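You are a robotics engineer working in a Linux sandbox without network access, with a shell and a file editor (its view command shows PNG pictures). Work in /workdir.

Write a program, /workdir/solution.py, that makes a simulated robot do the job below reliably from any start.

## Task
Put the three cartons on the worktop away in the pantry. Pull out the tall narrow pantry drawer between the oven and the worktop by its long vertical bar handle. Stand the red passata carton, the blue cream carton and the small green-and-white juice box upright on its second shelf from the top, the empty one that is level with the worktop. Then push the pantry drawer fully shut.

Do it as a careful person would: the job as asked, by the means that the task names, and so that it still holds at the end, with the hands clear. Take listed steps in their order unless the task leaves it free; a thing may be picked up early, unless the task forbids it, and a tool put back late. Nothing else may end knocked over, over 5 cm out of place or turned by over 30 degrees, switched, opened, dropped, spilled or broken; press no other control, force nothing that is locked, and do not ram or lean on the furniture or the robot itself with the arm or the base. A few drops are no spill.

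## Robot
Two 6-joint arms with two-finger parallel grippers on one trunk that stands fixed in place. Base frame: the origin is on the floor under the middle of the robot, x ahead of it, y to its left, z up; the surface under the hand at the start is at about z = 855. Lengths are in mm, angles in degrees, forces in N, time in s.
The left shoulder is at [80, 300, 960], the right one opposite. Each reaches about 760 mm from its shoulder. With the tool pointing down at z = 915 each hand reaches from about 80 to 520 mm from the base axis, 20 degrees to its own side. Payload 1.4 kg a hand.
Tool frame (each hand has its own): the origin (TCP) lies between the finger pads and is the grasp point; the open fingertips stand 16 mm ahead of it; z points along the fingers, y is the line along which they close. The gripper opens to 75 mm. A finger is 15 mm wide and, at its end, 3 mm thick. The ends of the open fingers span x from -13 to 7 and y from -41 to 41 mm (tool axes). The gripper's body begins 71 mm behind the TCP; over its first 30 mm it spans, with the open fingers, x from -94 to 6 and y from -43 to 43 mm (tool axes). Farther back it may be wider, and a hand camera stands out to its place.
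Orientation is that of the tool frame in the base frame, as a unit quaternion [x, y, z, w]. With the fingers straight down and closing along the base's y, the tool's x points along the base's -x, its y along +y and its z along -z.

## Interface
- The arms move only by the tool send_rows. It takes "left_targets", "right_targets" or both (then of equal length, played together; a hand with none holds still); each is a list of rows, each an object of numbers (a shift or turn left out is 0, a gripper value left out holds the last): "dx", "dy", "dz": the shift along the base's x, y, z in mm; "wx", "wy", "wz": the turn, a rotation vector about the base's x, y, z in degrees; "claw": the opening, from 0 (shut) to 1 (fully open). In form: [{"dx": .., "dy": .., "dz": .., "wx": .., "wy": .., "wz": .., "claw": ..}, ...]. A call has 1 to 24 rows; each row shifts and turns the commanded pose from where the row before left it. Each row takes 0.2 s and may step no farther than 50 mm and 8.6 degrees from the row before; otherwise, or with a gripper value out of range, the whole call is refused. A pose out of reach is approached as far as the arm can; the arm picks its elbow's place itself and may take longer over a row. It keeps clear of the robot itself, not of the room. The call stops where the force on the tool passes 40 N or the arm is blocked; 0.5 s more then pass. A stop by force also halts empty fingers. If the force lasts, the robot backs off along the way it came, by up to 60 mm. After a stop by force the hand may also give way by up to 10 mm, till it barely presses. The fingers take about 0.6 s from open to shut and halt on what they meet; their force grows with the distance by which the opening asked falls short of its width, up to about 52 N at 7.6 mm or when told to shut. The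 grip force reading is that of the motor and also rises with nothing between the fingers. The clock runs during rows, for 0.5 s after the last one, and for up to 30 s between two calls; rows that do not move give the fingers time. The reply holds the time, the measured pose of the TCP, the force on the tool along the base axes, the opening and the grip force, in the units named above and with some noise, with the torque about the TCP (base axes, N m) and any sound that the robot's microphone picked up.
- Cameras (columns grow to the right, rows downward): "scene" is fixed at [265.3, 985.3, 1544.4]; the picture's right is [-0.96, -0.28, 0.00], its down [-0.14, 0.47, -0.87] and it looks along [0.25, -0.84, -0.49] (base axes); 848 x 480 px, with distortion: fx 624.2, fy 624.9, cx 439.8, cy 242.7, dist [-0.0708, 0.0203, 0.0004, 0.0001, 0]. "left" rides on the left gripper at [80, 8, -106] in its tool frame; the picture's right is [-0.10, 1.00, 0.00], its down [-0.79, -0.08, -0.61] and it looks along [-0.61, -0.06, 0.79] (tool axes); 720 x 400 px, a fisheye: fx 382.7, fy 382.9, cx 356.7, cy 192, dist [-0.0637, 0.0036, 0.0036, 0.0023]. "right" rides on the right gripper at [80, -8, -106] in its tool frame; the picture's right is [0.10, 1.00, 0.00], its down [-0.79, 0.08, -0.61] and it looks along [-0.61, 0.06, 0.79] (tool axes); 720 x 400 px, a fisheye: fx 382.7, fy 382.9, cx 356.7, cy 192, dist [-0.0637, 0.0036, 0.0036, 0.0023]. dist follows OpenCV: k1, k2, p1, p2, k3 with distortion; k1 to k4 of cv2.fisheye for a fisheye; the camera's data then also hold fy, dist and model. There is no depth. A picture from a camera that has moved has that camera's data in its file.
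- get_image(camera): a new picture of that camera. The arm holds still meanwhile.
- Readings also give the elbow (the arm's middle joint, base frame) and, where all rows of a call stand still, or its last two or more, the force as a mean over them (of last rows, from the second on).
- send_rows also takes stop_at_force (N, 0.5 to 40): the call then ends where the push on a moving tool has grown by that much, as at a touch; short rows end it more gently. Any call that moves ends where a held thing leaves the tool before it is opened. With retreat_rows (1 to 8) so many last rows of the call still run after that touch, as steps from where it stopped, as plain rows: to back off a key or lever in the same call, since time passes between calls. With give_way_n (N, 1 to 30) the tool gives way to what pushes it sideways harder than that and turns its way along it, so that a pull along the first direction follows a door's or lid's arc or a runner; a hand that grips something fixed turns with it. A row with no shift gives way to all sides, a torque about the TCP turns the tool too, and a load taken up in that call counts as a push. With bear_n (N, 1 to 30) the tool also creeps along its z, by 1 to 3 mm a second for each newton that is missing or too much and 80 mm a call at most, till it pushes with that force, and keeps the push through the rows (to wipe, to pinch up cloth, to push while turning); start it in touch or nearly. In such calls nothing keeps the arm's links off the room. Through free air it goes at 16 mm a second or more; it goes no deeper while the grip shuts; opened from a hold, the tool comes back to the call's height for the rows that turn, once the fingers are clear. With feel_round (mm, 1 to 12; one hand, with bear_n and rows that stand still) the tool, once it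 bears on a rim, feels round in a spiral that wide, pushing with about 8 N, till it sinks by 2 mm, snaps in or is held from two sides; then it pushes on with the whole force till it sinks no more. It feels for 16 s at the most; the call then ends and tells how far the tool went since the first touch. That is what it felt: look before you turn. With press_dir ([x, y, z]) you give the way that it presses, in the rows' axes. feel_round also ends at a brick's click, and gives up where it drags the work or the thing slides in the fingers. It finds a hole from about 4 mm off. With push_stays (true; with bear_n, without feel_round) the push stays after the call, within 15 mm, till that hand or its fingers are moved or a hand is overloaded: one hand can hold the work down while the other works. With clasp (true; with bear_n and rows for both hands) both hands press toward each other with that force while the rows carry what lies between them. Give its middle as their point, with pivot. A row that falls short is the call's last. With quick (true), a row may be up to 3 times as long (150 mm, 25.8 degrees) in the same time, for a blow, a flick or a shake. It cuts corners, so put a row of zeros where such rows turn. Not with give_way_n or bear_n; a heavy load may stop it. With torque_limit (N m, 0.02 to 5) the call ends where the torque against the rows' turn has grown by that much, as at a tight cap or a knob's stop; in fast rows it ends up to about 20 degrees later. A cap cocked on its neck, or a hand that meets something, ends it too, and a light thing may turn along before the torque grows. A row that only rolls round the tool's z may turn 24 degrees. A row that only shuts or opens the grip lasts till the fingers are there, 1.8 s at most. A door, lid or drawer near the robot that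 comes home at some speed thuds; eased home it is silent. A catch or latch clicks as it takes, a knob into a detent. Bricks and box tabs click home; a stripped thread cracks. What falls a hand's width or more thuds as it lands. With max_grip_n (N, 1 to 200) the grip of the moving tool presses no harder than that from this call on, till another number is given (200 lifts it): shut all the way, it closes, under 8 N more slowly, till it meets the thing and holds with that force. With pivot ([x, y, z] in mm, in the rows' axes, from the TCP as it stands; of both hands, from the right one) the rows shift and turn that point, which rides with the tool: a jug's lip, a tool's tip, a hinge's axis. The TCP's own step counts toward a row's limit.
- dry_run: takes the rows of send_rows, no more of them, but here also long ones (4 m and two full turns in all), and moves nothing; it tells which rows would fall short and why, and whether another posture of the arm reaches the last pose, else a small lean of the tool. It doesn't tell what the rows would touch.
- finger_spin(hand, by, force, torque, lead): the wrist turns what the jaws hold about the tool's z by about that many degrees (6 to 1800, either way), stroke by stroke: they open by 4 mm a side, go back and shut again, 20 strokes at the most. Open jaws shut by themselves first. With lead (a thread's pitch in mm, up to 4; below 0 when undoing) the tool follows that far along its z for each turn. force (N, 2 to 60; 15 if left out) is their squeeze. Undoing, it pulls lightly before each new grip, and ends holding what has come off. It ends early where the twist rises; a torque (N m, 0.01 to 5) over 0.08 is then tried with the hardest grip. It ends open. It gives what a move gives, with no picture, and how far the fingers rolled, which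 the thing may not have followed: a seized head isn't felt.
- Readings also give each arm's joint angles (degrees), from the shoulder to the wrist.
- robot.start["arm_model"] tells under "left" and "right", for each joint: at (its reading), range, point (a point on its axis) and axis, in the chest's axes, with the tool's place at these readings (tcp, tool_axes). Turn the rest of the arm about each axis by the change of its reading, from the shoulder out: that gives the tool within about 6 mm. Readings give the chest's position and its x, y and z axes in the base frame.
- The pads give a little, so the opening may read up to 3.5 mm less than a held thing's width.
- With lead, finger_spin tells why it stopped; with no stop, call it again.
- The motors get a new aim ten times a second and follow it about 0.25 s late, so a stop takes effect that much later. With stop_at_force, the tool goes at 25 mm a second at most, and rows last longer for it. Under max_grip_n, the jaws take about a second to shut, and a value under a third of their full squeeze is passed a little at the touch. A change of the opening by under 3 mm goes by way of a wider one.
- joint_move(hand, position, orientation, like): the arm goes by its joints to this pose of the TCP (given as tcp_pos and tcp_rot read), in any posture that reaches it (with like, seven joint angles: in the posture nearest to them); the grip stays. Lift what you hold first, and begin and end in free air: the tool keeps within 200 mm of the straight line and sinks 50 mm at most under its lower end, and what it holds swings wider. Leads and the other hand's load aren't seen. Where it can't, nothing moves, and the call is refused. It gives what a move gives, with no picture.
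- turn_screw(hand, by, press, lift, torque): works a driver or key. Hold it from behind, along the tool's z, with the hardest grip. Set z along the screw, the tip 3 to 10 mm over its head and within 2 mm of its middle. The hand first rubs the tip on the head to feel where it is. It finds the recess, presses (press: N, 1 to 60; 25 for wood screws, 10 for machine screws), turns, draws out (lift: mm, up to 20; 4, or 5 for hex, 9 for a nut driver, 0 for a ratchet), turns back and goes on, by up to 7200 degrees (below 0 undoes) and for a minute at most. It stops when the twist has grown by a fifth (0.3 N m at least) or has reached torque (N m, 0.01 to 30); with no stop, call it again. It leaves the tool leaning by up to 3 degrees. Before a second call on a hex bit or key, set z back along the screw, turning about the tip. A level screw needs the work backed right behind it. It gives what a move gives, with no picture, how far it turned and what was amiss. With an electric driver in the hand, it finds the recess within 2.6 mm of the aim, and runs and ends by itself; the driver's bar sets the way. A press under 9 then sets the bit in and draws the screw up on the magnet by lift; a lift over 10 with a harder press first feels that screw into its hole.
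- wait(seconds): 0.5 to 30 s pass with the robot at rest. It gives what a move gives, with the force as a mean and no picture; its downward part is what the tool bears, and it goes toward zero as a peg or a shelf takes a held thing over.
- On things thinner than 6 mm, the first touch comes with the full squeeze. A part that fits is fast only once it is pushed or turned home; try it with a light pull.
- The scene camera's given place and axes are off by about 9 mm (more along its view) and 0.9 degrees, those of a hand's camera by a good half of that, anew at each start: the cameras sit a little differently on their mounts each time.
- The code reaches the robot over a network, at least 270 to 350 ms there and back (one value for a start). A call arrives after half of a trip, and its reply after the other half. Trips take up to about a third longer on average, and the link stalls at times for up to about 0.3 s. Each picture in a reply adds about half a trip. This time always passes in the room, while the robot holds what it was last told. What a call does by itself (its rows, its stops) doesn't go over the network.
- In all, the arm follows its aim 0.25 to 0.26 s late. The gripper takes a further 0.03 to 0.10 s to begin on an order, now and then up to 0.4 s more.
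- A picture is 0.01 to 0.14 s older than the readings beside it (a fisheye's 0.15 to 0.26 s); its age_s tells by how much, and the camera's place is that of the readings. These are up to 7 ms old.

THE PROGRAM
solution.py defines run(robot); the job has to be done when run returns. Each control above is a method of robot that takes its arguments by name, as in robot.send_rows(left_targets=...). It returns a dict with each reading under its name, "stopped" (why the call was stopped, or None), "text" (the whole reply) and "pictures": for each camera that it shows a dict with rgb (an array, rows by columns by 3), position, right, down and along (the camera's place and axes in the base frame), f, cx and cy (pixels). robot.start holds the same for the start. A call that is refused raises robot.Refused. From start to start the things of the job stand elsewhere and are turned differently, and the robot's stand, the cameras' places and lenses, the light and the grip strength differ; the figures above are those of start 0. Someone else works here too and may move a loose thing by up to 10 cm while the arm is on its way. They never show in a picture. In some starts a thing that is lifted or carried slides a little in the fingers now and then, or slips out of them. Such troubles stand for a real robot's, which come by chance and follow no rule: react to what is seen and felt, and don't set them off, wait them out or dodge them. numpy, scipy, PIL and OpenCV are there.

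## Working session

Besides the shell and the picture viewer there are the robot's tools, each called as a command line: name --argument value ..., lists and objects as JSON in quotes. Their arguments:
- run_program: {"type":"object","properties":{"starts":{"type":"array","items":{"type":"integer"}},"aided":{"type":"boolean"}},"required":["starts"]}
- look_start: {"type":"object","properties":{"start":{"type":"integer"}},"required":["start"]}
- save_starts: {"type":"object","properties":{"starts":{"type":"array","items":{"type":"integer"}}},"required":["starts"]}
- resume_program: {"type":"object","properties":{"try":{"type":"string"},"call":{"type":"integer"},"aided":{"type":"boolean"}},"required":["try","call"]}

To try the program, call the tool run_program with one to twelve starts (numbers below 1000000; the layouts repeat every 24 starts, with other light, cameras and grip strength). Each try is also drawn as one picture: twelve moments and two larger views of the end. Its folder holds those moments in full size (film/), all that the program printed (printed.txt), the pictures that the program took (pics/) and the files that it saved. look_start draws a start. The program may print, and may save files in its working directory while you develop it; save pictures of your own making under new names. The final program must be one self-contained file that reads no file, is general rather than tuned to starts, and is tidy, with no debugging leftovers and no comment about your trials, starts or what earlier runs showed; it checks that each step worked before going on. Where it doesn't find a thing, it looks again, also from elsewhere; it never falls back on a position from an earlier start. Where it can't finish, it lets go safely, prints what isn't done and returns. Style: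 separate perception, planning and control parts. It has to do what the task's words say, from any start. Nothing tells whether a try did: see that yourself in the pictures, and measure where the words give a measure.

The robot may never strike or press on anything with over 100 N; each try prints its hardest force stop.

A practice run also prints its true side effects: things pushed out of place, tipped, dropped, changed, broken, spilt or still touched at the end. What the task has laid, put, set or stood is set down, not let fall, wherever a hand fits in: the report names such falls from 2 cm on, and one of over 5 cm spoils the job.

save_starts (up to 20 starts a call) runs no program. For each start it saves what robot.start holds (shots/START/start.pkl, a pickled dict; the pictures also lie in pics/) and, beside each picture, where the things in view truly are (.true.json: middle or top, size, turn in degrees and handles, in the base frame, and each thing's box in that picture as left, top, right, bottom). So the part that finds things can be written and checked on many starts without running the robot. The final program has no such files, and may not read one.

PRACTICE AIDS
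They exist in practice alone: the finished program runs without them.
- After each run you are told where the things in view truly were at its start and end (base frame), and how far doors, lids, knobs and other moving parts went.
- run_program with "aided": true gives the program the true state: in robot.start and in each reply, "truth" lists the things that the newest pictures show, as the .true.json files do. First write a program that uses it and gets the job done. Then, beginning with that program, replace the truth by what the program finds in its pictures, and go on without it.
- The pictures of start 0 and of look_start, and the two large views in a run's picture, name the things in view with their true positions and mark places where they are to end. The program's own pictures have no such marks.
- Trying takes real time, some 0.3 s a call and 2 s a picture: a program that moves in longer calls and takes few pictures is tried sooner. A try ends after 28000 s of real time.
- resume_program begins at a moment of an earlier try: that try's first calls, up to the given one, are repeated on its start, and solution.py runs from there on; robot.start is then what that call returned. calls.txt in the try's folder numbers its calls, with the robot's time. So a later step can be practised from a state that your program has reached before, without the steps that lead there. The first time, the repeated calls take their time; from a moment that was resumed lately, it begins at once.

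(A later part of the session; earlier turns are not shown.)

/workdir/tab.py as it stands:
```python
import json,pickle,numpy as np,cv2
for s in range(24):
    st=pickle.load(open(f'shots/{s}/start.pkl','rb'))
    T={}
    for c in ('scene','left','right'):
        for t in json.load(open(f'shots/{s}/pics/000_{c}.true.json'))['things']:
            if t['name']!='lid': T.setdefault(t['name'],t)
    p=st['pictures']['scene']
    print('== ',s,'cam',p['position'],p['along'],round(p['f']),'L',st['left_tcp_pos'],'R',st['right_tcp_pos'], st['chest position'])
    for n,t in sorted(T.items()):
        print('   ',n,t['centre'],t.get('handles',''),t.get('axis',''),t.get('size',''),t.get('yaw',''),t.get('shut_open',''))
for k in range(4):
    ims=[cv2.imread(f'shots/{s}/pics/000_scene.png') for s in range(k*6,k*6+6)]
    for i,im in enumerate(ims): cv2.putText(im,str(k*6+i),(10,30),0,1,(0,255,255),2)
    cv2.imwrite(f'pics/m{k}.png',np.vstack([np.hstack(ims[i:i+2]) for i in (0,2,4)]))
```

View /workdir/pics/m0.png

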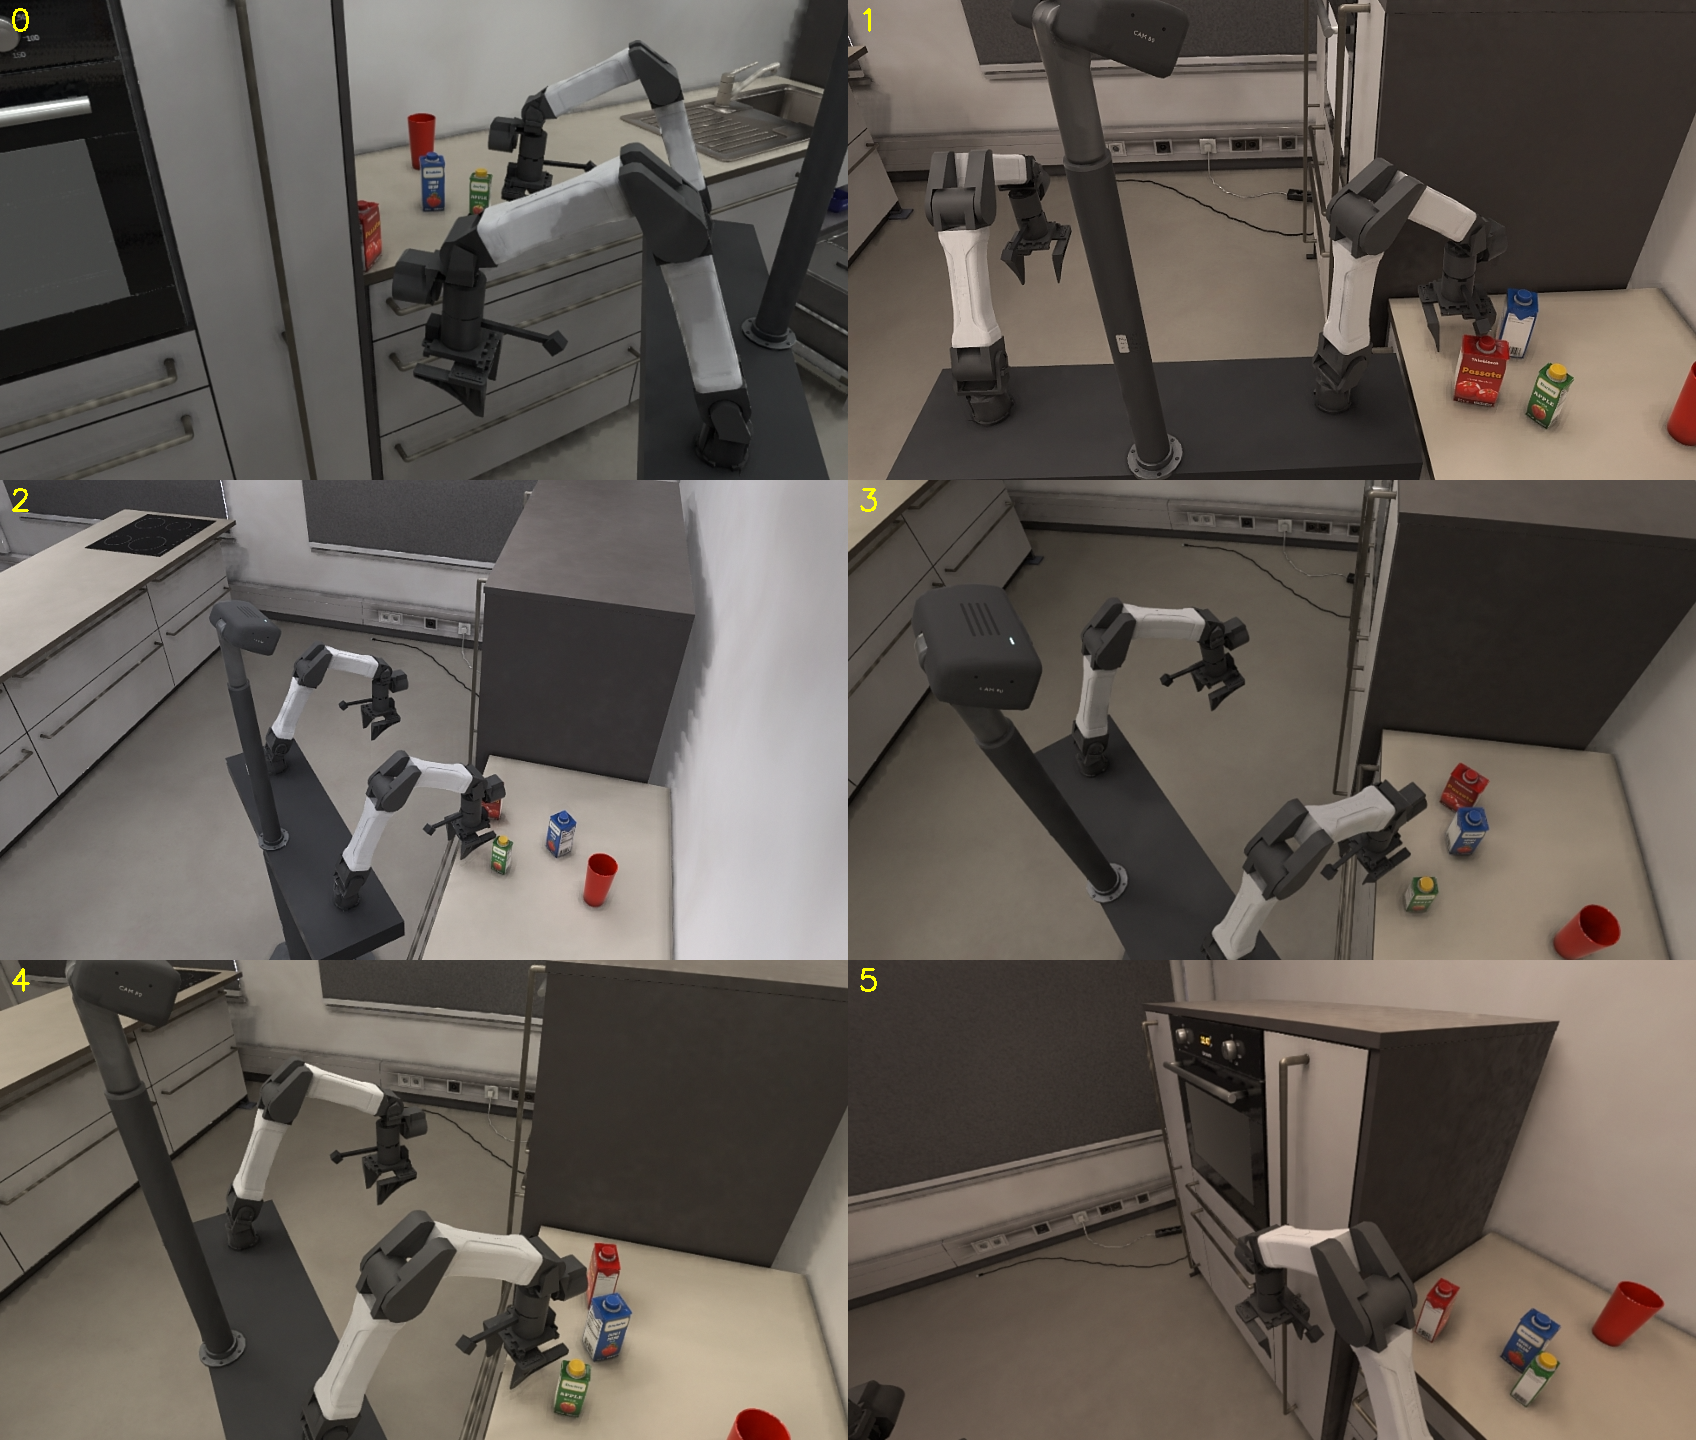

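View /workdir/pics/m1.png

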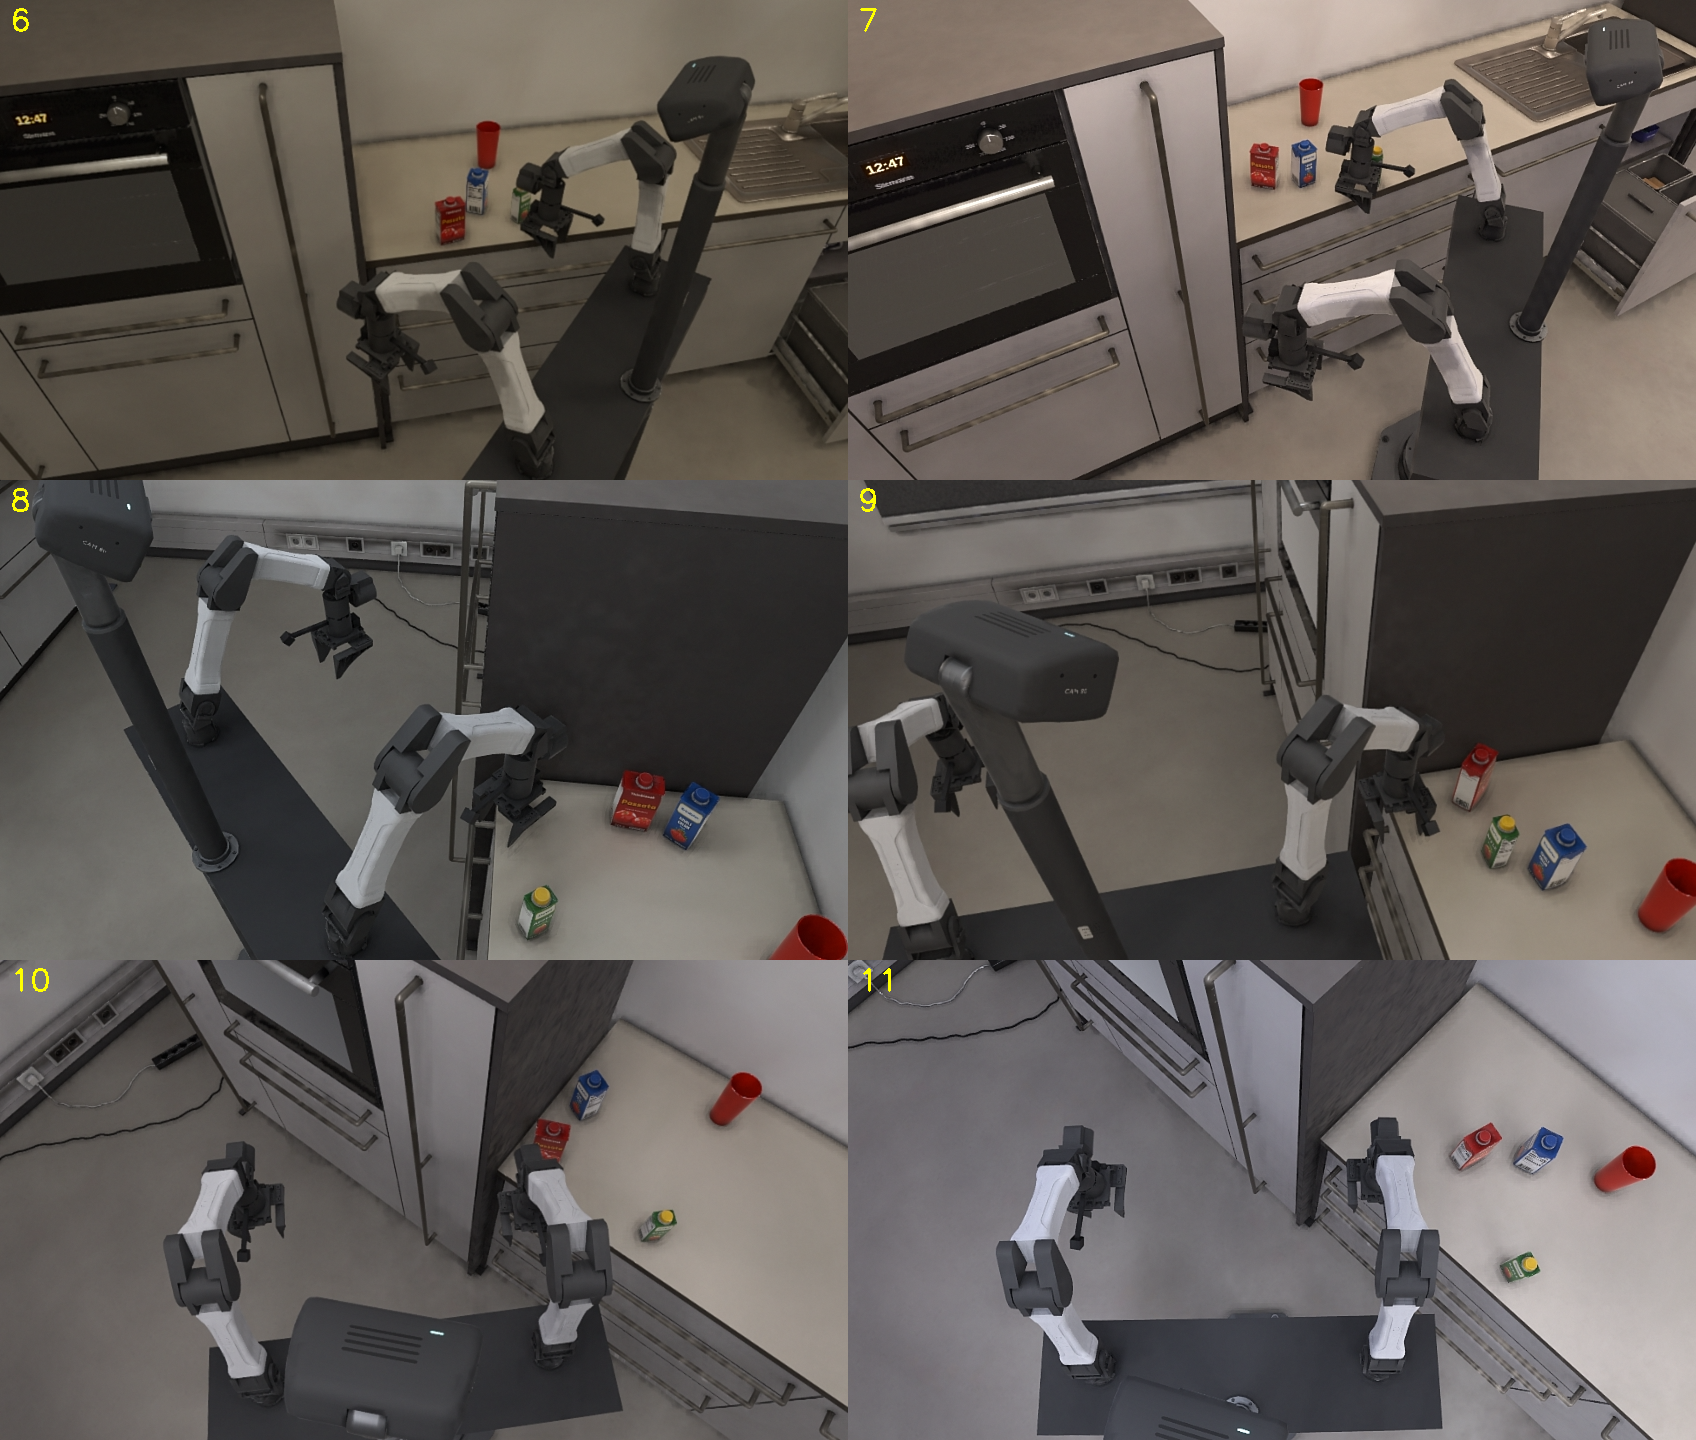

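View /workdir/pics/m2.png

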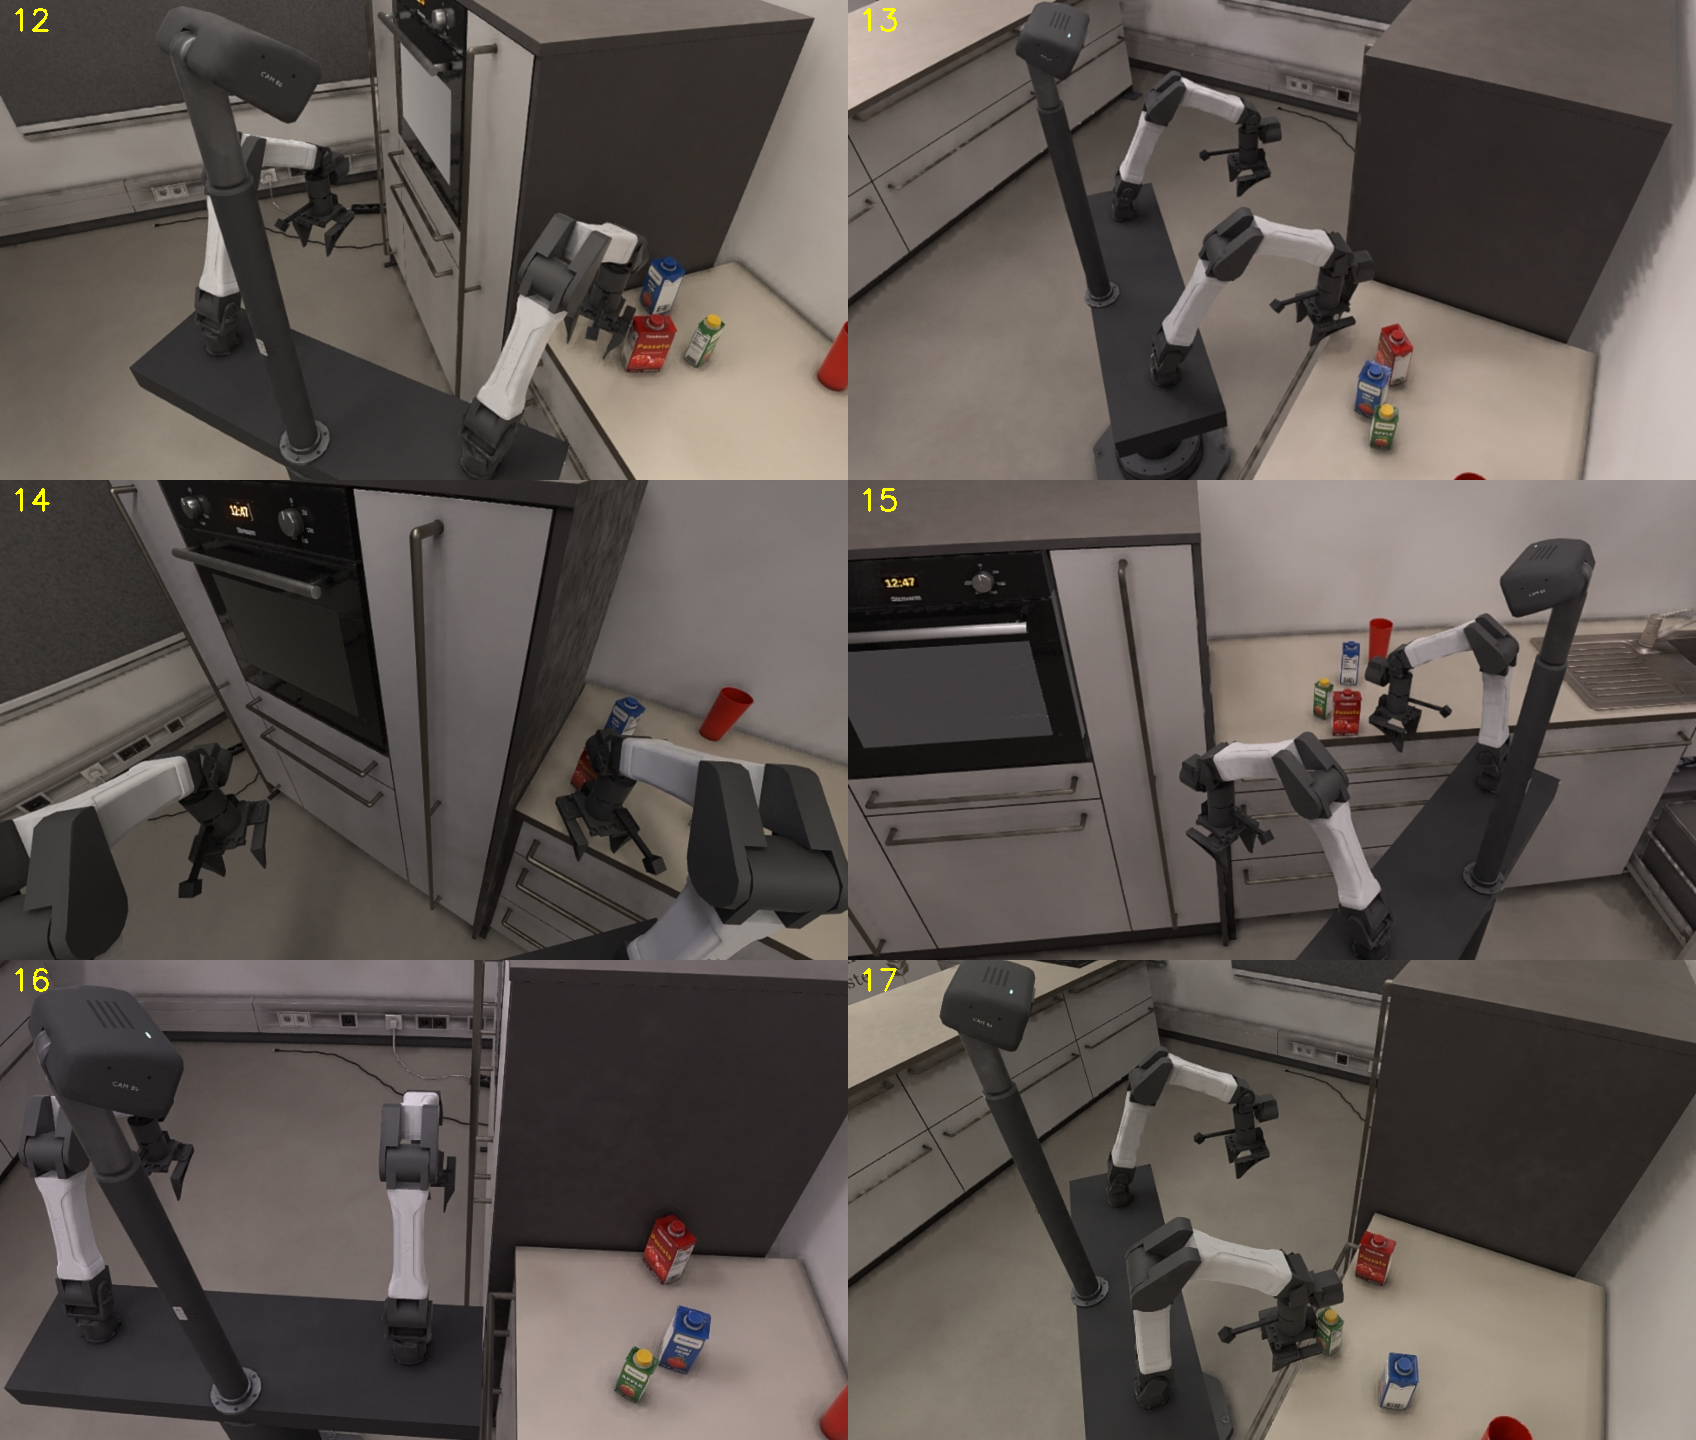

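View /workdir/pics/m3.png

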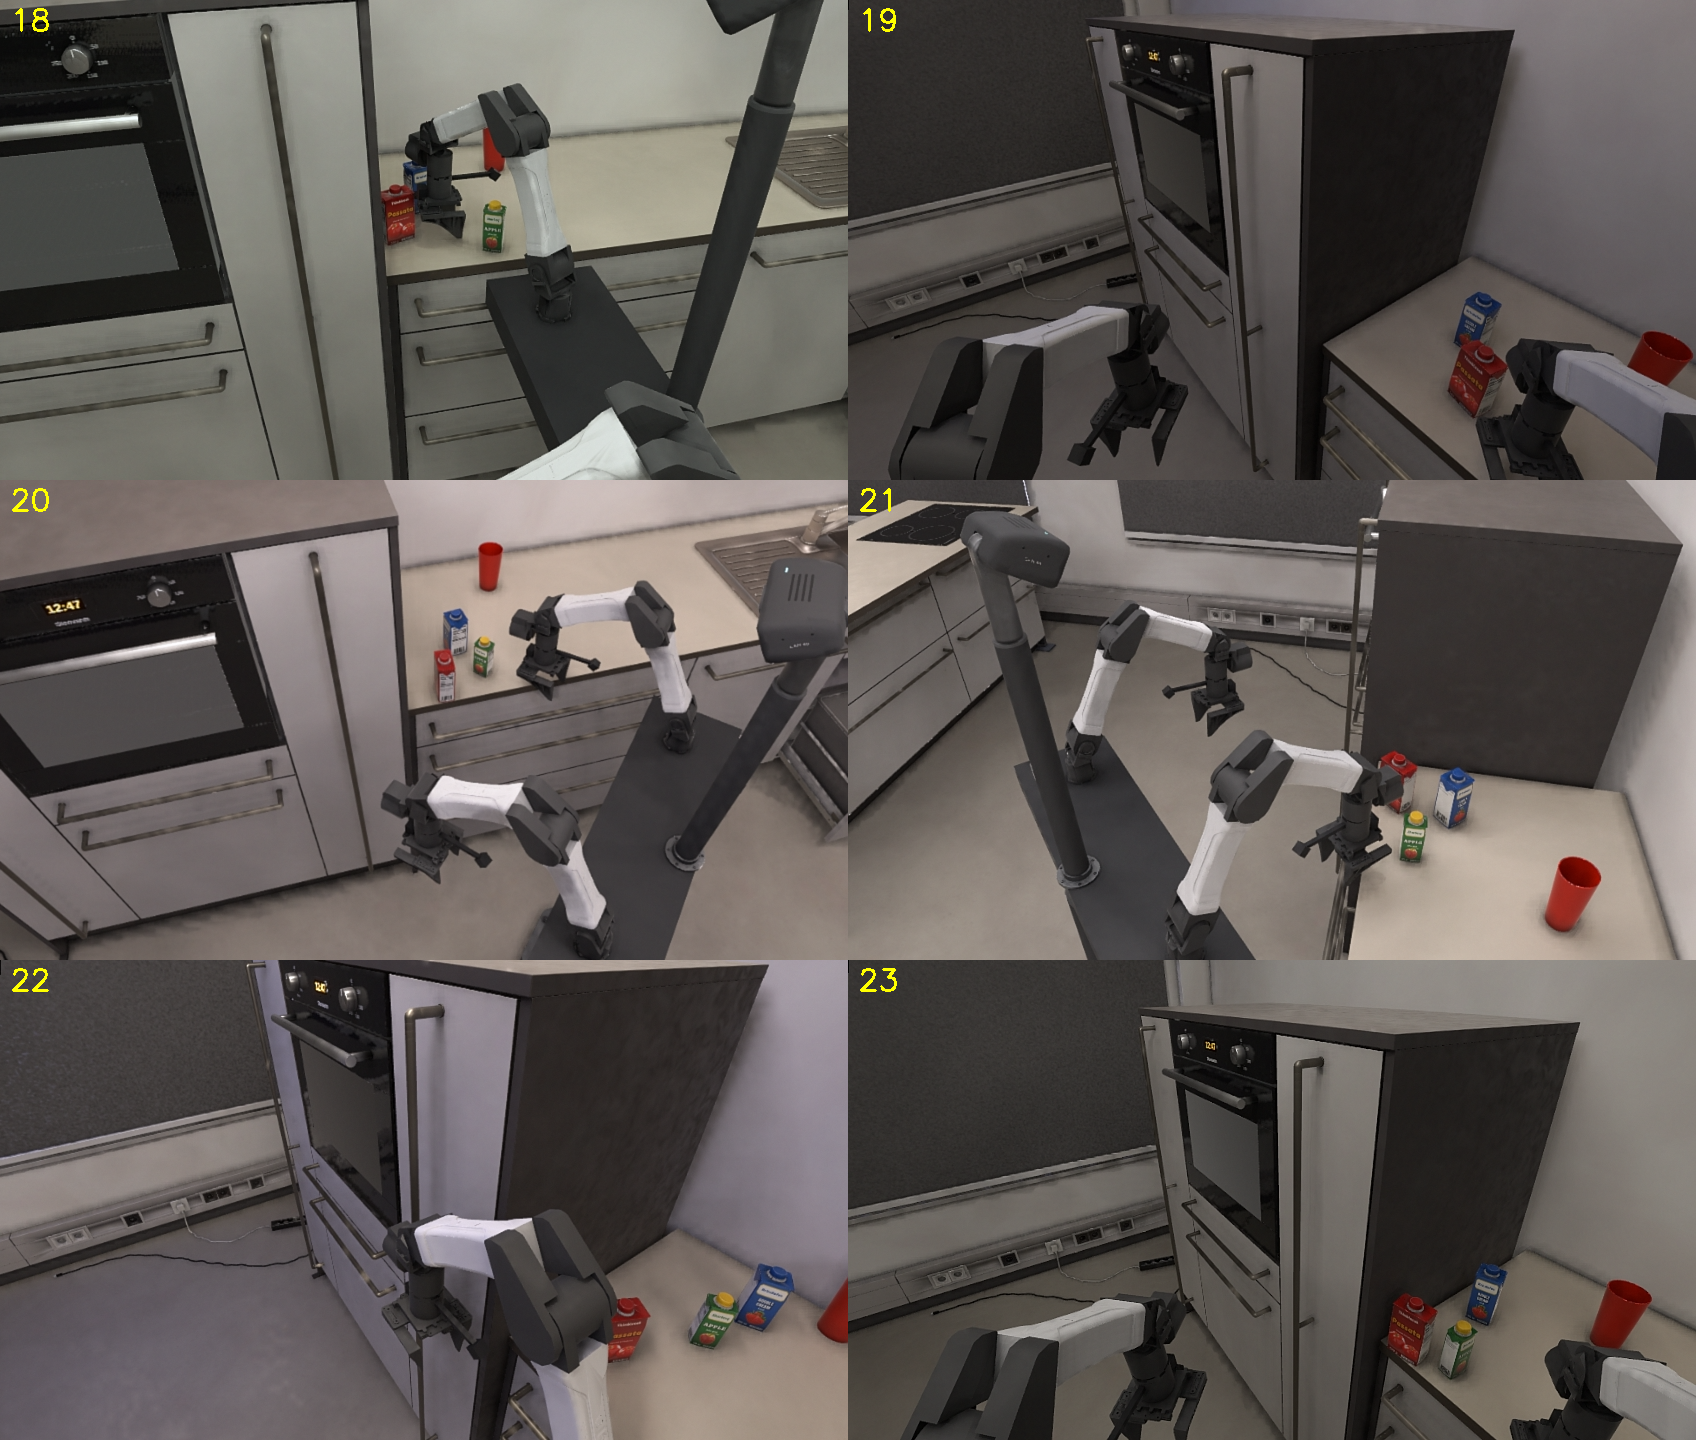

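```bash
cd /workdir; mkdir -p dev
cat > dev/kin.py <<'E'
import numpy as np
from scipy.spatial.transform import Rotation as Rot

UPPER, FORE, FORE_UP, WRIST, HAND, OFFSET = 264.0, 245.0, 60.0, 74.0, 166.3, 44.0
BASE = {"left": np.array([60.0, 300.0, 960.0]), "right": np.array([60.0, -300.0, 960.0])}
def rz(a): c,s=np.cos(a),np.sin(a); return np.array([[c,-s,0],[s,c,0],[0,0,1.]])
def ry(a): c,s=np.cos(a),np.sin(a); return np.array([[c,0,s],[0,1,0],[-s,0,c]])
def rx(a): c,s=np.cos(a),np.sin(a); return np.array([[1.,0,0],[0,c,-s],[0,s,c]])
def from_reading(hand, j):
    s = -1 if hand=='left' else 1
    return np.radians([s*j[0], j[1], j[3], j[4], s*(j[5]-90), s*j[6]])
def fk(hand,q):
    R=rz(q[0]); p1=BASE[hand]+R@[20,0,0]
    R=R@ry(q[1]); p2=p1+R@[0,0,UPPER]
    R=R@ry(q[2]); p3=p2+R@[-FORE_UP,0,FORE]
    R=R@ry(q[3]); p4=p3+R@[0,0,WRIST]
    R=R@rx(q[4])@rz(q[5])
    return p4+R@[OFFSET,0,HAND],R,(p1,p2,p3,p4)
def ik(hand,p,R):
    w=p-R@[OFFSET,0,HAND]-BASE[hand]
    q1=np.arctan2(w[1],w[0])
    M=rz(-q1)@R
    q5=-np.arcsin(M[1,2]); pitch=np.arctan2(M[0,2],M[2,2]); q6=np.arctan2(M[1,0],M[1,1])
    if pitch<-1: pitch+=2*np.pi
    r=np.hypot(w[0],w[1])-20-WRIST*np.sin(pitch); z=w[2]-WRIST*np.cos(pitch)
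    L=np.hypot(FORE,FORE_UP); d=np.hypot(r,z)
    c=(d*d-UPPER**2-L*L)/(2*UPPER*L)
    if abs(c)>1: return None
    b=np.arccos(c)
    q2=np.arctan2(r,z)-np.arctan2(L*np.sin(b),UPPER+L*np.cos(b))
    q3=b+np.arctan2(FORE_UP,FORE)
    return np.array([q1,q2,q3,pitch-q2-q3,q5,q6])
def tool(heading,pitch,roll=0):
    return rz(np.radians(heading))@ry(np.radians(90+pitch))@rz(np.radians(roll))
E
cat > dev/t_kin.py <<'E'
import sys; sys.path.insert(0,'dev')
from kin import *
import pickle
for s in (0,1,9,12,14,18):
    st=pickle.load(open(f'shots/{s}/start.pkl','rb'))
    for h in ('left','right'):
        q=from_reading(h,st['arm_model'][h]['at'])
        p,R,_=fk(h,q)
        Rm=Rot.from_quat(st[h+'_tcp_rot']).as_matrix()
        print(s,h,(p-st[h+'_tcp_pos']).round(1),np.degrees(Rot.from_matrix(R@Rm.T).as_rotvec()).round(2),np.degrees(ik(h,p,R)-q).round(2), np.degrees(q).round())
E
python3 dev/t_kin.py
```

```text
0 left [-0.1  0.3  0. ] [-0.03 -0.01  0.05] [ 0.  0. -0. -0. -0.  0.] [ 0. 26. 92. 62.  0.  0.]
0 right [-0.  -0.  -0.1] [ 0.01 -0.01 -0.  ] [-0. -0.  0. -0.  0. -0.] [ 0. 27. 93. 61.  0. -0.]
1 left [-0.2  0.  -0. ] [0.1  0.05 0.03] [-0. -0.  0. -0.  0. -0.] [ 0. 27. 93. 60. -0.  0.]
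1 right [-0.1 -0.1  0. ] [-0.01 -0.05  0.03] [ 0. -0. -0.  0.  0.  0.] [-59.   5. 121.  53.   0. -59.]
9 left [-0.   0.1 -0.3] [-0.04  0.03  0.02] [ 0. -0. -0.  0.  0.  0.] [ 0. 27. 93. 61.  0.  0.]
9 right [-0.1  0.1 -0.1] [-0.04  0.01  0.02] [ 0.  0.  0.  0. -0.  0.] [-59.   5. 121.  54.   0. -59.]
12 left [-0.1  0.   0. ] [ 0.01  0.01 -0.02] [ 0. -0.  0. -0. -0.  0.] [-0. 27. 93. 60. -0.  0.]
12 right [-0.1  0.1  0.1] [-0.01  0.01  0.  ] [ 0.  0. -0.  0.  0.  0.] [-16.  26.  94.  59.   0. -17.]
14 left [ 0.1 -0.   0. ] [-0.03  0.03 -0.04] [ 0. -0. -0.  0. -0.  0.] [ 0. 27. 93. 60. -0.  0.]
14 right [-0.1  0.1 -0. ] [0.02 0.05 0.09] [-0. -0.  0.  0. -0. -0.] [-15.   7. 119.  53.   0. -16.]
18 left [-0.  -0.   0.2] [-0.01 -0.02 -0.01] [-0.  0.  0. -0. -0. -0.] [ 0. 27. 93. 60. -0.  0.]
18 right [-0.   0.1  0. ] [-0.02  0.05 -0.01] [ 0.  0.  0. -0. -0.  0.] [-62.  23.  98.  59.   0. -62.]
```

```bash
cd /workdir; cat > dev/ctl0.py <<'E'
import pickle
class Arm:
    def __init__(s, robot, hand):
        s.robot, s.hand = robot, hand
        s.last = robot.start
        s.p, s.R = s.meas()
    def meas(s):
        return np.array(s.last[s.hand+'_tcp_pos']), Rot.from_quat(s.last[s.hand+'_tcp_rot']).as_matrix()
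    def send(s, poses, claw=None, **kw):
        rows=[]
        for p,R in poses:
            d=p-s.p; w=np.degrees(Rot.from_matrix(R@s.R.T).as_rotvec())
            r=dict(dx=d[0],dy=d[1],dz=d[2],wx=w[0],wy=w[1],wz=w[2]); r={k:float(v) for k,v in r.items()}
            if claw is not None: r['claw']=claw
            rows.append(r); s.p,s.R=p,R
        for i in range(0,len(rows),24):
            s.last=s.robot.send_rows(**{s.hand+'_targets':rows[i:i+24]},**kw)
            if s.last['stopped']: break
        p,R=s.meas()
        print(s.hand,'t',s.last['time_s'],'cmd',s.p.round(1),'err',(p-s.p).round(1),np.degrees(Rot.from_matrix(R@s.R.T).as_rotvec()).round(1),'F',s.last[s.hand+'_contact_force'],'w',s.last[s.hand+'_grip_width'],s.last[s.hand+'_finger_force'],'stop',s.last['stopped'],list(s.last.get('pictures',{})))
        return s.last
    def line(s,p,R=None,step=30,claw=None,**kw):
        R=s.R if R is None else R; p=np.array(p,float)
        w=Rot.from_matrix(R@s.R.T).as_rotvec()
        n=int(max(1,np.ceil(np.linalg.norm(p-s.p)/step),np.ceil(np.degrees(np.linalg.norm(w))/6)))
        return s.send([(s.p+(p-s.p)*k/n,Rot.from_rotvec(w*k/n).as_matrix()@s.R) for k in range(1,n+1)],claw,**kw)
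    def joint(s,p,R,claw=None):
        q0=ik(s.hand,s.p,s.R); q1=ik(s.hand,np.array(p,float),R)
        print('  q',np.degrees(q1).round())
        n=1
        while True:
            P=[fk(s.hand,q0+(q1-q0)*k/n)[:2] for k in range(n+1)]
            if all(np.linalg.norm(a[0]-b[0])<40 and np.degrees(Rot.from_matrix(a[1]@b[1].T).magnitude())<7 for a,b in zip(P,P[1:])): break
            n+=1
        return s.send(P[1:],claw)
    def claw(s,c,**kw): return s.send([(s.p,s.R)]*3,c,**kw)
def shot(robot,cam,name):
    r=robot.get_image(camera=cam)
    pickle.dump(r,open(name+'.pkl','wb'))
    return r
E
cat > dev/ex1.py <<'E'
def run(robot):
    L,Rr=Arm(robot,'left'),Arm(robot,'right')
    d=[t for t in robot.start['truth'] if 'pantry' in t['name']][0]
    H=np.array(d['handles'][0]); u=np.array(d['axis']); u/=np.linalg.norm(u); v=np.array([-u[1],u[0],0])
    Rr.line(Rr.p+[0,0,200])
    Rr.joint([330,-300,1100],tool(0,45))
    R0=tool(-30,0)
    L.joint(H-R0[:,2]*150,R0)
    shot(robot,'left','a'); shot(robot,'scene','a_s')
    L.line(H-R0[:,2]*60); shot(robot,'left','b')
    r=L.line(H,step=10); print(r['text']); shot(robot,'left','c')
    r=L.claw(0); print(r['text']); shot(robot,'left','d')
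    for k in (10,20,30,40,60,100,200,300,400,430):
        r=L.line(H+u*k,tool(-30+40*k/440,0),step=10)
        print([ (t['name'],t.get('now')) for t in r.get('truth',[]) if 'pantry' in t['name']])
    print(r['text'])
    r=shot(robot,'scene','e_s'); print(r['truth'])
    for i,(p,hd,pt) in enumerate([([380,-100,1000],35,35),([380,-100,1100],35,50),([450,-50,1000],45,35),([450,-50,1200],45,50)]):
        Rr.joint(p,tool(hd,pt)); r=shot(robot,'right',f'r{i}')
    print(r['truth'])
    shot(robot,'scene','f_s')
E
cat dev/kin.py dev/ctl0.py dev/ex1.py > solution.py
```

```text
(no output)
```

run_program --starts '[4]' --aided true

```text
start 4: the program crashed; ended at 41 s after 28 calls; force stops 0; side effects: near larder is still touched; picture: runs/004_start4/film.png
truly, at the start (base frame, mm): narrow pantry drawer middle [919.0, 60.0, 745.0], slid to 0.0 (shut 0.0, open 440.0); juice box middle [466.0, -411.0, 914.0], turned 138.0 degrees; passata carton middle [682.0, -234.0, 921.0], turned 55.0 degrees; double cream carton middle [601.0, -339.0, 921.0], turned 167.0 degrees; lid middle [466.0, -411.0, 971.0], turned 138.0 degrees; lid middle [601.0, -339.0, 986.0], turned 167.0 degrees; top drawer middle [549.0, -453.0, 723.0], slid to 0.0 (shut 0.0, open 430.0); lid middle [682.0, -234.0, 986.0], turned 55.0 degrees; red cup middle [617.0, -642.0, 925.0], turned -45.0 degrees
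truly, at the end (base frame, mm): narrow pantry drawer middle [623.0, 356.0, 745.0], slid to 418.5 (shut 0.0, open 440.0); juice box middle [466.0, -411.0, 914.0], turned 138.0 degrees; narrow pantry third shelf top [692.0, 287.0, 850.0], turned -45.0 degrees; passata carton middle [682.0, -234.0, 921.0], turned 55.0 degrees; double cream carton middle [601.0, -339.0, 921.0], turned 167.0 degrees; orange marmalade jar middle [569.0, 411.0, 1181.0], turned -135.0 degrees; lid middle [569.0, 411.0, 1229.0], turned -135.0 degrees; lid middle [682.0, -234.0, 986.0], turned 55.0 degrees; honey jar middle [660.0, 319.0, 1178.0], turned -135.0 degrees; lid middle [601.0, -339.0, 986.0], turned 167.0 degrees; lid middle [660.0, 319.0, 1222.0], turned -135.0 degrees; lid middle [466.0, -411.0, 971.0], turned 138.0 degrees; can of tuna middle [752.0, 227.0, 1149.0], turned -135.0 degrees
truly, parts that move: narrow pantry drawer slides from 0 (shut) to 440 (open) mm: 0 at the start, 0 to 418.5 on the way, 418.5 at the end; top drawer slides from 0 (shut) to 430 (open) mm: 0 at the start, 0 to 0 on the way, 0 at the end
8.0]}, {'name': 'lid', 'centre': [466.0, -411.0, 971.0], 'size': [27.0, 27.0, 11.0], 'yaw': 138.0, 'tilt': 0, 'foot_top_z': [965.0, 976.0]}, {'name': 'orange marmalade jar', 'centre': [569.0, 411.0, 1181.0], 'size': [72.0, 72.0, 103.0], 'yaw': -135.0, 'tilt': 0, 'foot_top_z': [1130.0, 1233.0]}, {'name': 'lid', 'centre': [569.0, 411.0, 1229.0], 'size': [61.0, 61.0, 14.0], 'yaw': -135.0, 'tilt': 0, 'foot_top_z': [1222.0, 1236.0]}, {'name': 'lid', 'centre': [601.0, -339.0, 986.0], 'size': [27.0, 27.0, 11.0], 'yaw': 167.0, 'tilt': 0, 'foot_top_z': [980.0, 991.0]}, {'name': 'honey jar', 'centre': [661.0, 319.0, 1178.0], 'size': [70.0, 70.0, 96.0], 'yaw': -135.0, 'tilt':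 0, 'foot_top_z': [1130.0, 1226.0]}, {'name': 'lid', 'centre': [661.0, 319.0, 1222.0], 'size': [60.0, 59.0, 14.0], 'yaw': -135.0, 'tilt': 0, 'foot_top_z': [1215.0, 1229.0]}, {'name': 'lid', 'centre': [682.0, -234.0, 986.0], 'size': [27.0, 27.0, 11.0], 'yaw': 55.0, 'tilt': 0, 'foot_top_z': [980.0, 991.0]}, {'name': 'top drawer', 'centre': [549.0, -453.0, 723.0], 'handles': [[366.0, -270.0, 770.0]], 'moves': 'slides', 'axis': [-0.71, 0.71, 0.0], 'now': 0.0, 'shut_open': [0.0, 430.0]}, {'name': 'can of tuna', 'centre': [752.0, 227.0, 1149.0], 'size': [85.0, 85.0, 38.0], 'yaw': -135.0, 'tilt': 0, 'foot_top_z': [1130.0, 1168.0]}]
  q [ 31. -14. 127.  12.  -3.  -2.]
right t 35.9 cmd [ 380. -100. 1000.] err [ -1.    1.  -72.1] [ 0.1 -0.4 -0.7] F [-2.0, -2.2, 1.7] w 74.9 0.0 stop None []
  q [31.  0. 83. 57. -2. -3.]
right t 37.9 cmd [ 380. -100. 1100.] err [ -2.2   0.9 -77.1] [ 0.3 -0.1 -0.1] F [-3.8, -2.5, -3.3] w 74.9 0.1 stop None []
  q [ 29.   6. 109.  11. -13.  -9.]
right t 40.1 cmd [ 450.  -50. 1000.] err [  1.2   3.6 -70.4] [ 0.3 -0.6 -0. ] F [0.5, 0.4, 2.7] w 74.9 0.1 stop None []
AttributeError: 'NoneType' object has no attribute 'degrees'

The above exception was the direct cause of the following exception:

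Traceback (most recent call last):
  File "solution.py", line 93, in run
    Rr.joint(p,tool(hd,pt)); r=shot(robot,'right',f'r{i}')
    ~~~~~~~~^^^^^^^^^^^^^^^
  File "solution.py", line 63, in joint
    print('  q',np.degrees(q1).round())
                ~~~~~~~~~~^^^^
TypeError: loop of ufunc does not support argument 0 of type NoneType which has no callable degrees method
```

```bash
cd /workdir; ls runs/004_start4 runs/004_start4/*/ | tr '\n' ' '; cut -c1-260 runs/004_start4/printed.txt | head -120; cat runs/004_start4/calls.txt | cut -c1-200 | head -8
```

```text
runs/004_start4: a.pkl a_s.pkl b.pkl c.pkl calls.txt d.pkl e_s.pkl film film.png pics printed.txt r0.pkl r1.pkl r2.pkl solution.py  runs/004_start4/film/: 00_0s.png 01_8s.png 02_8s.png 03_9s.png 04_15s.png 05_22s.png 06_22s.png 07_29s.png 08_34s.png 09_40s.png 10_40s.png 11_41s.png  runs/004_start4/pics/: 000_left.json 000_left.png 000_right.json 000_right.png 000_scene.json 000_scene.png 005_left.json 005_left.png 006_scene.json 006_scene.png 008_left.json 008_left.png 010_left.json 010_left.png 013_left.json 013_left.png 026_scene.json 026_scene.png 028_right.json 028_right.png 030_right.json 030_right.png 033_right.json 033_right.png right t 1.8 cmd [ 398.  -301.  1084.9] err [ -0.8  -0.7 -73.9] [ 0.  -0.3 -0.1] F [-4.4, -0.2, -2.3] w 74.9 0.1 stop None []
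  q [  0. -27. 106.  56.  -0.   0.]
right t 4.0 cmd [ 330. -300. 1100.] err [ -0.7  -1.1 -75.2] [-0.1  0.2 -0. ] F [3.1, 0.1, 4.6] w 74.9 0.0 stop None []
  q [  9.  30. 106. -46.  39.  -0.]
left t 7.9 cmd [ 639.1  285.  1010. ] err [ 1.  -2.4  7.7] [ 0.1 -0.5  0.3] F [1.2, -0.9, 2.7] w 75.0 0.1 stop None []
left t 10.3 cmd [ 717.  240. 1010.] err [-1.8  2.9  5.6] [-0.  -0.7  0. ] F [-11.1, 0.2, 0.1] w 75.0 0.1 stop None []
left t 12.8 cmd [ 769.  210. 1010.] err [-1.8  1.6  8. ] [-0.2 -0.7 -0.2] F [-3.9, -0.2, 0.6] w 75.0 0.0 stop None []
time_s: 12.8
left_tcp_pos: [767.2, 211.6, 1018.0]
left_tcp_rot: [0.184, 0.678, -0.184, 0.687]
left_contact_force: [-3.9, -0.2, 0.6]
left_wrist_torque: [-0.01, -0.02, -0.1]
left_grip_width: 75.0
left_finger_force: 0.0
left_joint angles: [0.5, 56.7, 0.0, 57.7, -25.1, 60.5, 0.2]
left_elbow: [302.7, 295.5, 1105.9]
right_tcp_pos: [328.7, -300.8, 1023.4]
right_tcp_rot: [0.0, 0.924, -0.001, 0.382]
right_contact_force: [1.9, -0.4, 1.8]
right_wrist_torque: [0.0, 0.04, -0.01]
right_grip_width: 74.9
right_finger_force: 0.0
right_joint angles: [-0.3, -31.6, 0.0, 126.3, 40.5, 89.8, -0.3]
right_elbow: [-57.7, -299.8, 1186.3]
left joints allow a turn about the tool's z of: [110.0, -110.0]
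chest position: [0.0, -0.0, 959.8]
chest axes: [[1.0, 0.0, 0.0], [0.0, 1.0, 0.0], [0.0, 0.0, 1.0]]
left t 15.3 cmd [ 769.  210. 1010.] err [-3.4 -2.3  7.8] [-0.1 -0.8 -1.1] F [-6.7, 0.3, 0.9] w 14.0 59.2 stop None []
time_s: 15.3
left_tcp_pos: [765.6, 207.7, 1017.8]
left_tcp_rot: [0.19, 0.676, -0.189, 0.686]
left_contact_force: [-6.7, 0.3, 0.9]
left_mean force: [-6.43, 0.83, 0.69]
left_wrist_torque: [0.01, -0.11, 0.11]
left_grip_width: 14.0
left_finger_force: 59.2
left_joint angles: [0.7, 56.7, 0.0, 57.6, -25.1, 59.6, 0.1]
left_elbow: [301.7, 297.6, 1103.4]
right_tcp_pos: [328.7, -300.8, 1023.3]
right_tcp_rot: [-0.001, 0.925, 0.0, 0.381]
right_contact_force: [1.5, -0.2, 2.1]
right_mean force: [1.74, -0.33, 1.99]
right_wrist_torque: [-0.01, 0.07, 0.01]
right_grip_width: 74.9
right_finger_force: 0.0
right_joint angles: [-0.2, -31.6, 0.0, 126.3, 40.5, 89.8, -0.3]
right_elbow: [-58.1, -299.6, 1186.3]
left joints allow a turn about the tool's z of: [110.0, -110.0]
chest position: [-0.2, -0.0, 959.8]
chest axes: [[1.0, 0.0, 0.0002], [0.0, 1.0, 0.0], [-0.0002, 0.0, 1.0]]
left t 17.0 cmd [ 761.9  217.1 1010. ] err [ 2.8 -5.4  9.4] [-0.4 -1.9 -0.7] F [19.5, -1.0, 1.1] w 14.5 58.9 stop None []
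[('narrow pantry drawer', 1.3)]
left t 18.1 cmd [ 754.9  224.1 1010. ] err [ 5.5 -8.7 10. ] [-0.9 -2.8  0.3] F [23.9, -3.4, -0.2] w 14.5 58.7 stop None []
[('narrow pantry drawer', 6.7)]
left t 19.2 cmd [ 747.8  231.2 1010. ] err [ 6.4 -9.   9.7] [-0.9 -2.8  0.5] F [18.5, -3.8, 0.0] w 14.5 59.0 stop None []
[('narrow pantry drawer', 15.3)]
left t 20.4 cmd [ 740.7  238.3 1010. ] err [ 6.5 -9.   8.9] [-0.7 -2.7  0.5] F [7.0, -3.1, 1.0] w 14.5 58.5 stop None []
[('narrow pantry drawer', 25.6)]
left t 21.6 cmd [ 726.6  252.4 1010. ] err [ 3.8 -6.4  8.8] [-0.5 -2.5 -0.1] F [5.9, -0.9, -0.1] w 14.5 59.2 stop None []
[('narrow pantry drawer', 49.9)]
left t 23.2 cmd [ 698.3  280.7 1010. ] err [ 4.  -5.9  8.4] [-0.3 -2.2 -0.9] F [7.9, 0.1, 0.9] w 14.5 58.7 stop None []
[('narrow pantry drawer', 90.3)]
left t 26.1 cmd [ 627.6  351.4 1010. ] err [ 4.5 -4.8  7.9] [ 0.  -1.9 -1.1] F [7.2, 1.9, 0.8] w 14.4 59.1 stop None []
[('narrow pantry drawer', 190.7), ('narrow pantry third shelf', None)]
left t 29.0 cmd [ 556.9  422.1 1010. ] err [ 8.1 -6.5  8. ] [ 0.4 -1.7 -1.6] F [7.2, 1.7, 0.7] w 14.3 58.7 stop None []
[('narrow pantry drawer', 286.4), ('narrow pantry third shelf', None)]
left t 31.8 cmd [ 486.2  492.8 1010. ] err [ 8.  -4.8  8.2] [ 1.1 -1.5 -2.3] F [7.8, 2.2, -0.1] w 14.3 59.2 stop None []
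[('narrow pantry drawer', 386.4), ('narrow pantry third shelf', None)]
left t 33.2 cmd [ 464.9  514.1 1010. ] err [ 6.7 -3.4  8.5] [ 1.2 -1.3 -2. ] F [7.0, 4.0, 0.7] w 14.3 59.2 stop None []
[('narrow pantry drawer', 418.2), ('narrow pantry third shelf', None)]
time_s: 33.2
left_tcp_pos: [471.6, 510.7, 1018.5]
left_tcp_rot: [-0.037, 0.697, 0.051, 0.714]
left_contact_force: [7.0, 4.0, 0.7]
left_wrist_torque: [0.03, -0.11, -0.42]
left_grip_width: 14.3
left_finger_force: 59.2
left_joint angles: [-37.6, 5.8, 0.0, 139.3, -56.9, 59.5, -0.2]
left_elbow: [97.1, 326.6, 1223.1]
right_tcp_pos: [328.4, -301.1, 1022.7]
right_tcp_rot: [0.0, 0.925, 0.0, 0.381]
right_contact_force: [1.5, 0.3, 2.8]
right_wrist_torque: [0.04, 0.07, 0.01]
right_grip_width: 74.9
right_finger_force: 0.2
right_joint angles: [-0.3, -31.7, 0.0, 126.4, 40.5, 89.8, -0.3]
right_elbow: [-57.5, -299.1, 1183.1]
left joints allow a turn about the tool's z of: [110.0, -110.0]
chest position: [0.0, -0.0, 959.8]
chest axes: [[1.0, 0.0, 0.0], [0.0, 1.0, 0.0], [0.0, 0.0, 1.0]]
[{'name': 'narrow pantry drawer', 'centre': [624.0, 356.0, 745.0], 'handles': [[473.0, 506.0, 1010.0]], 'moves': 'slides', 'axis': [-0.71, 0.71, 0.0], 'now': 418.3, 'shut_open': [0.0, 440.0]}, {'name': 'juice box', 'centre': [466.0, -411.0, 914.0], 'size': [48
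  q [ 31. -14. 127.  12.  -3.  -2.]
right t 35.9 cmd [ 380. -100. 1000.] err [ -1.    1.  -72.1] [ 0.1 -0.4 -0.7] F [-2.0, -2.2, 1.7] w 74.9 0.0 stop None []
  q [31.  0. 83. 57. -2. -3.]
right t 37.9 cmd [ 380. -100. 1100.] err [ -2.2   0.9 -77.1] [ 0.3 -0.1 -0.1] F [-3.8, -2.5, -3.3] w 74.9 0.1 stop None []
  q [ 29.   6. 109.  11. -13.  -9.]
right t 40.1 cmd [ 450.  -50. 1000.] err [  1.2   3.6 -70.4] [ 0.3 -0.6 -0. ] F [0.5, 0.4, 2.7] w 74.9 0.1 stop None []
AttributeError: 'NoneType' object has no attribute 'degrees'

The above exception was the direct cause of the following exception:

Traceback (most recent call last):
  File "solution.py", line 93, in run
    Rr.joint(p,tool(hd,pt)); r=shot(robot,'right',f'r{i}')
    ~~~~~~~~^^^^^^^^^^^^^^^
  File "solution.py", line 63, in joint
    print('  q',np.degrees(q1).round())
                ~~~~~~~~~~^^^^
TypeError: loop of ufunc does not support argument 0 of type NoneType which has no callable degrees method
1 1.8 s send_rows
2 4.0 s send_rows
3 7.9 s send_rows
4 8.2 s get_image
5 8.7 s get_image
6 10.3 s send_rows
7 10.6 s get_image
8 12.8 s send_rows
```

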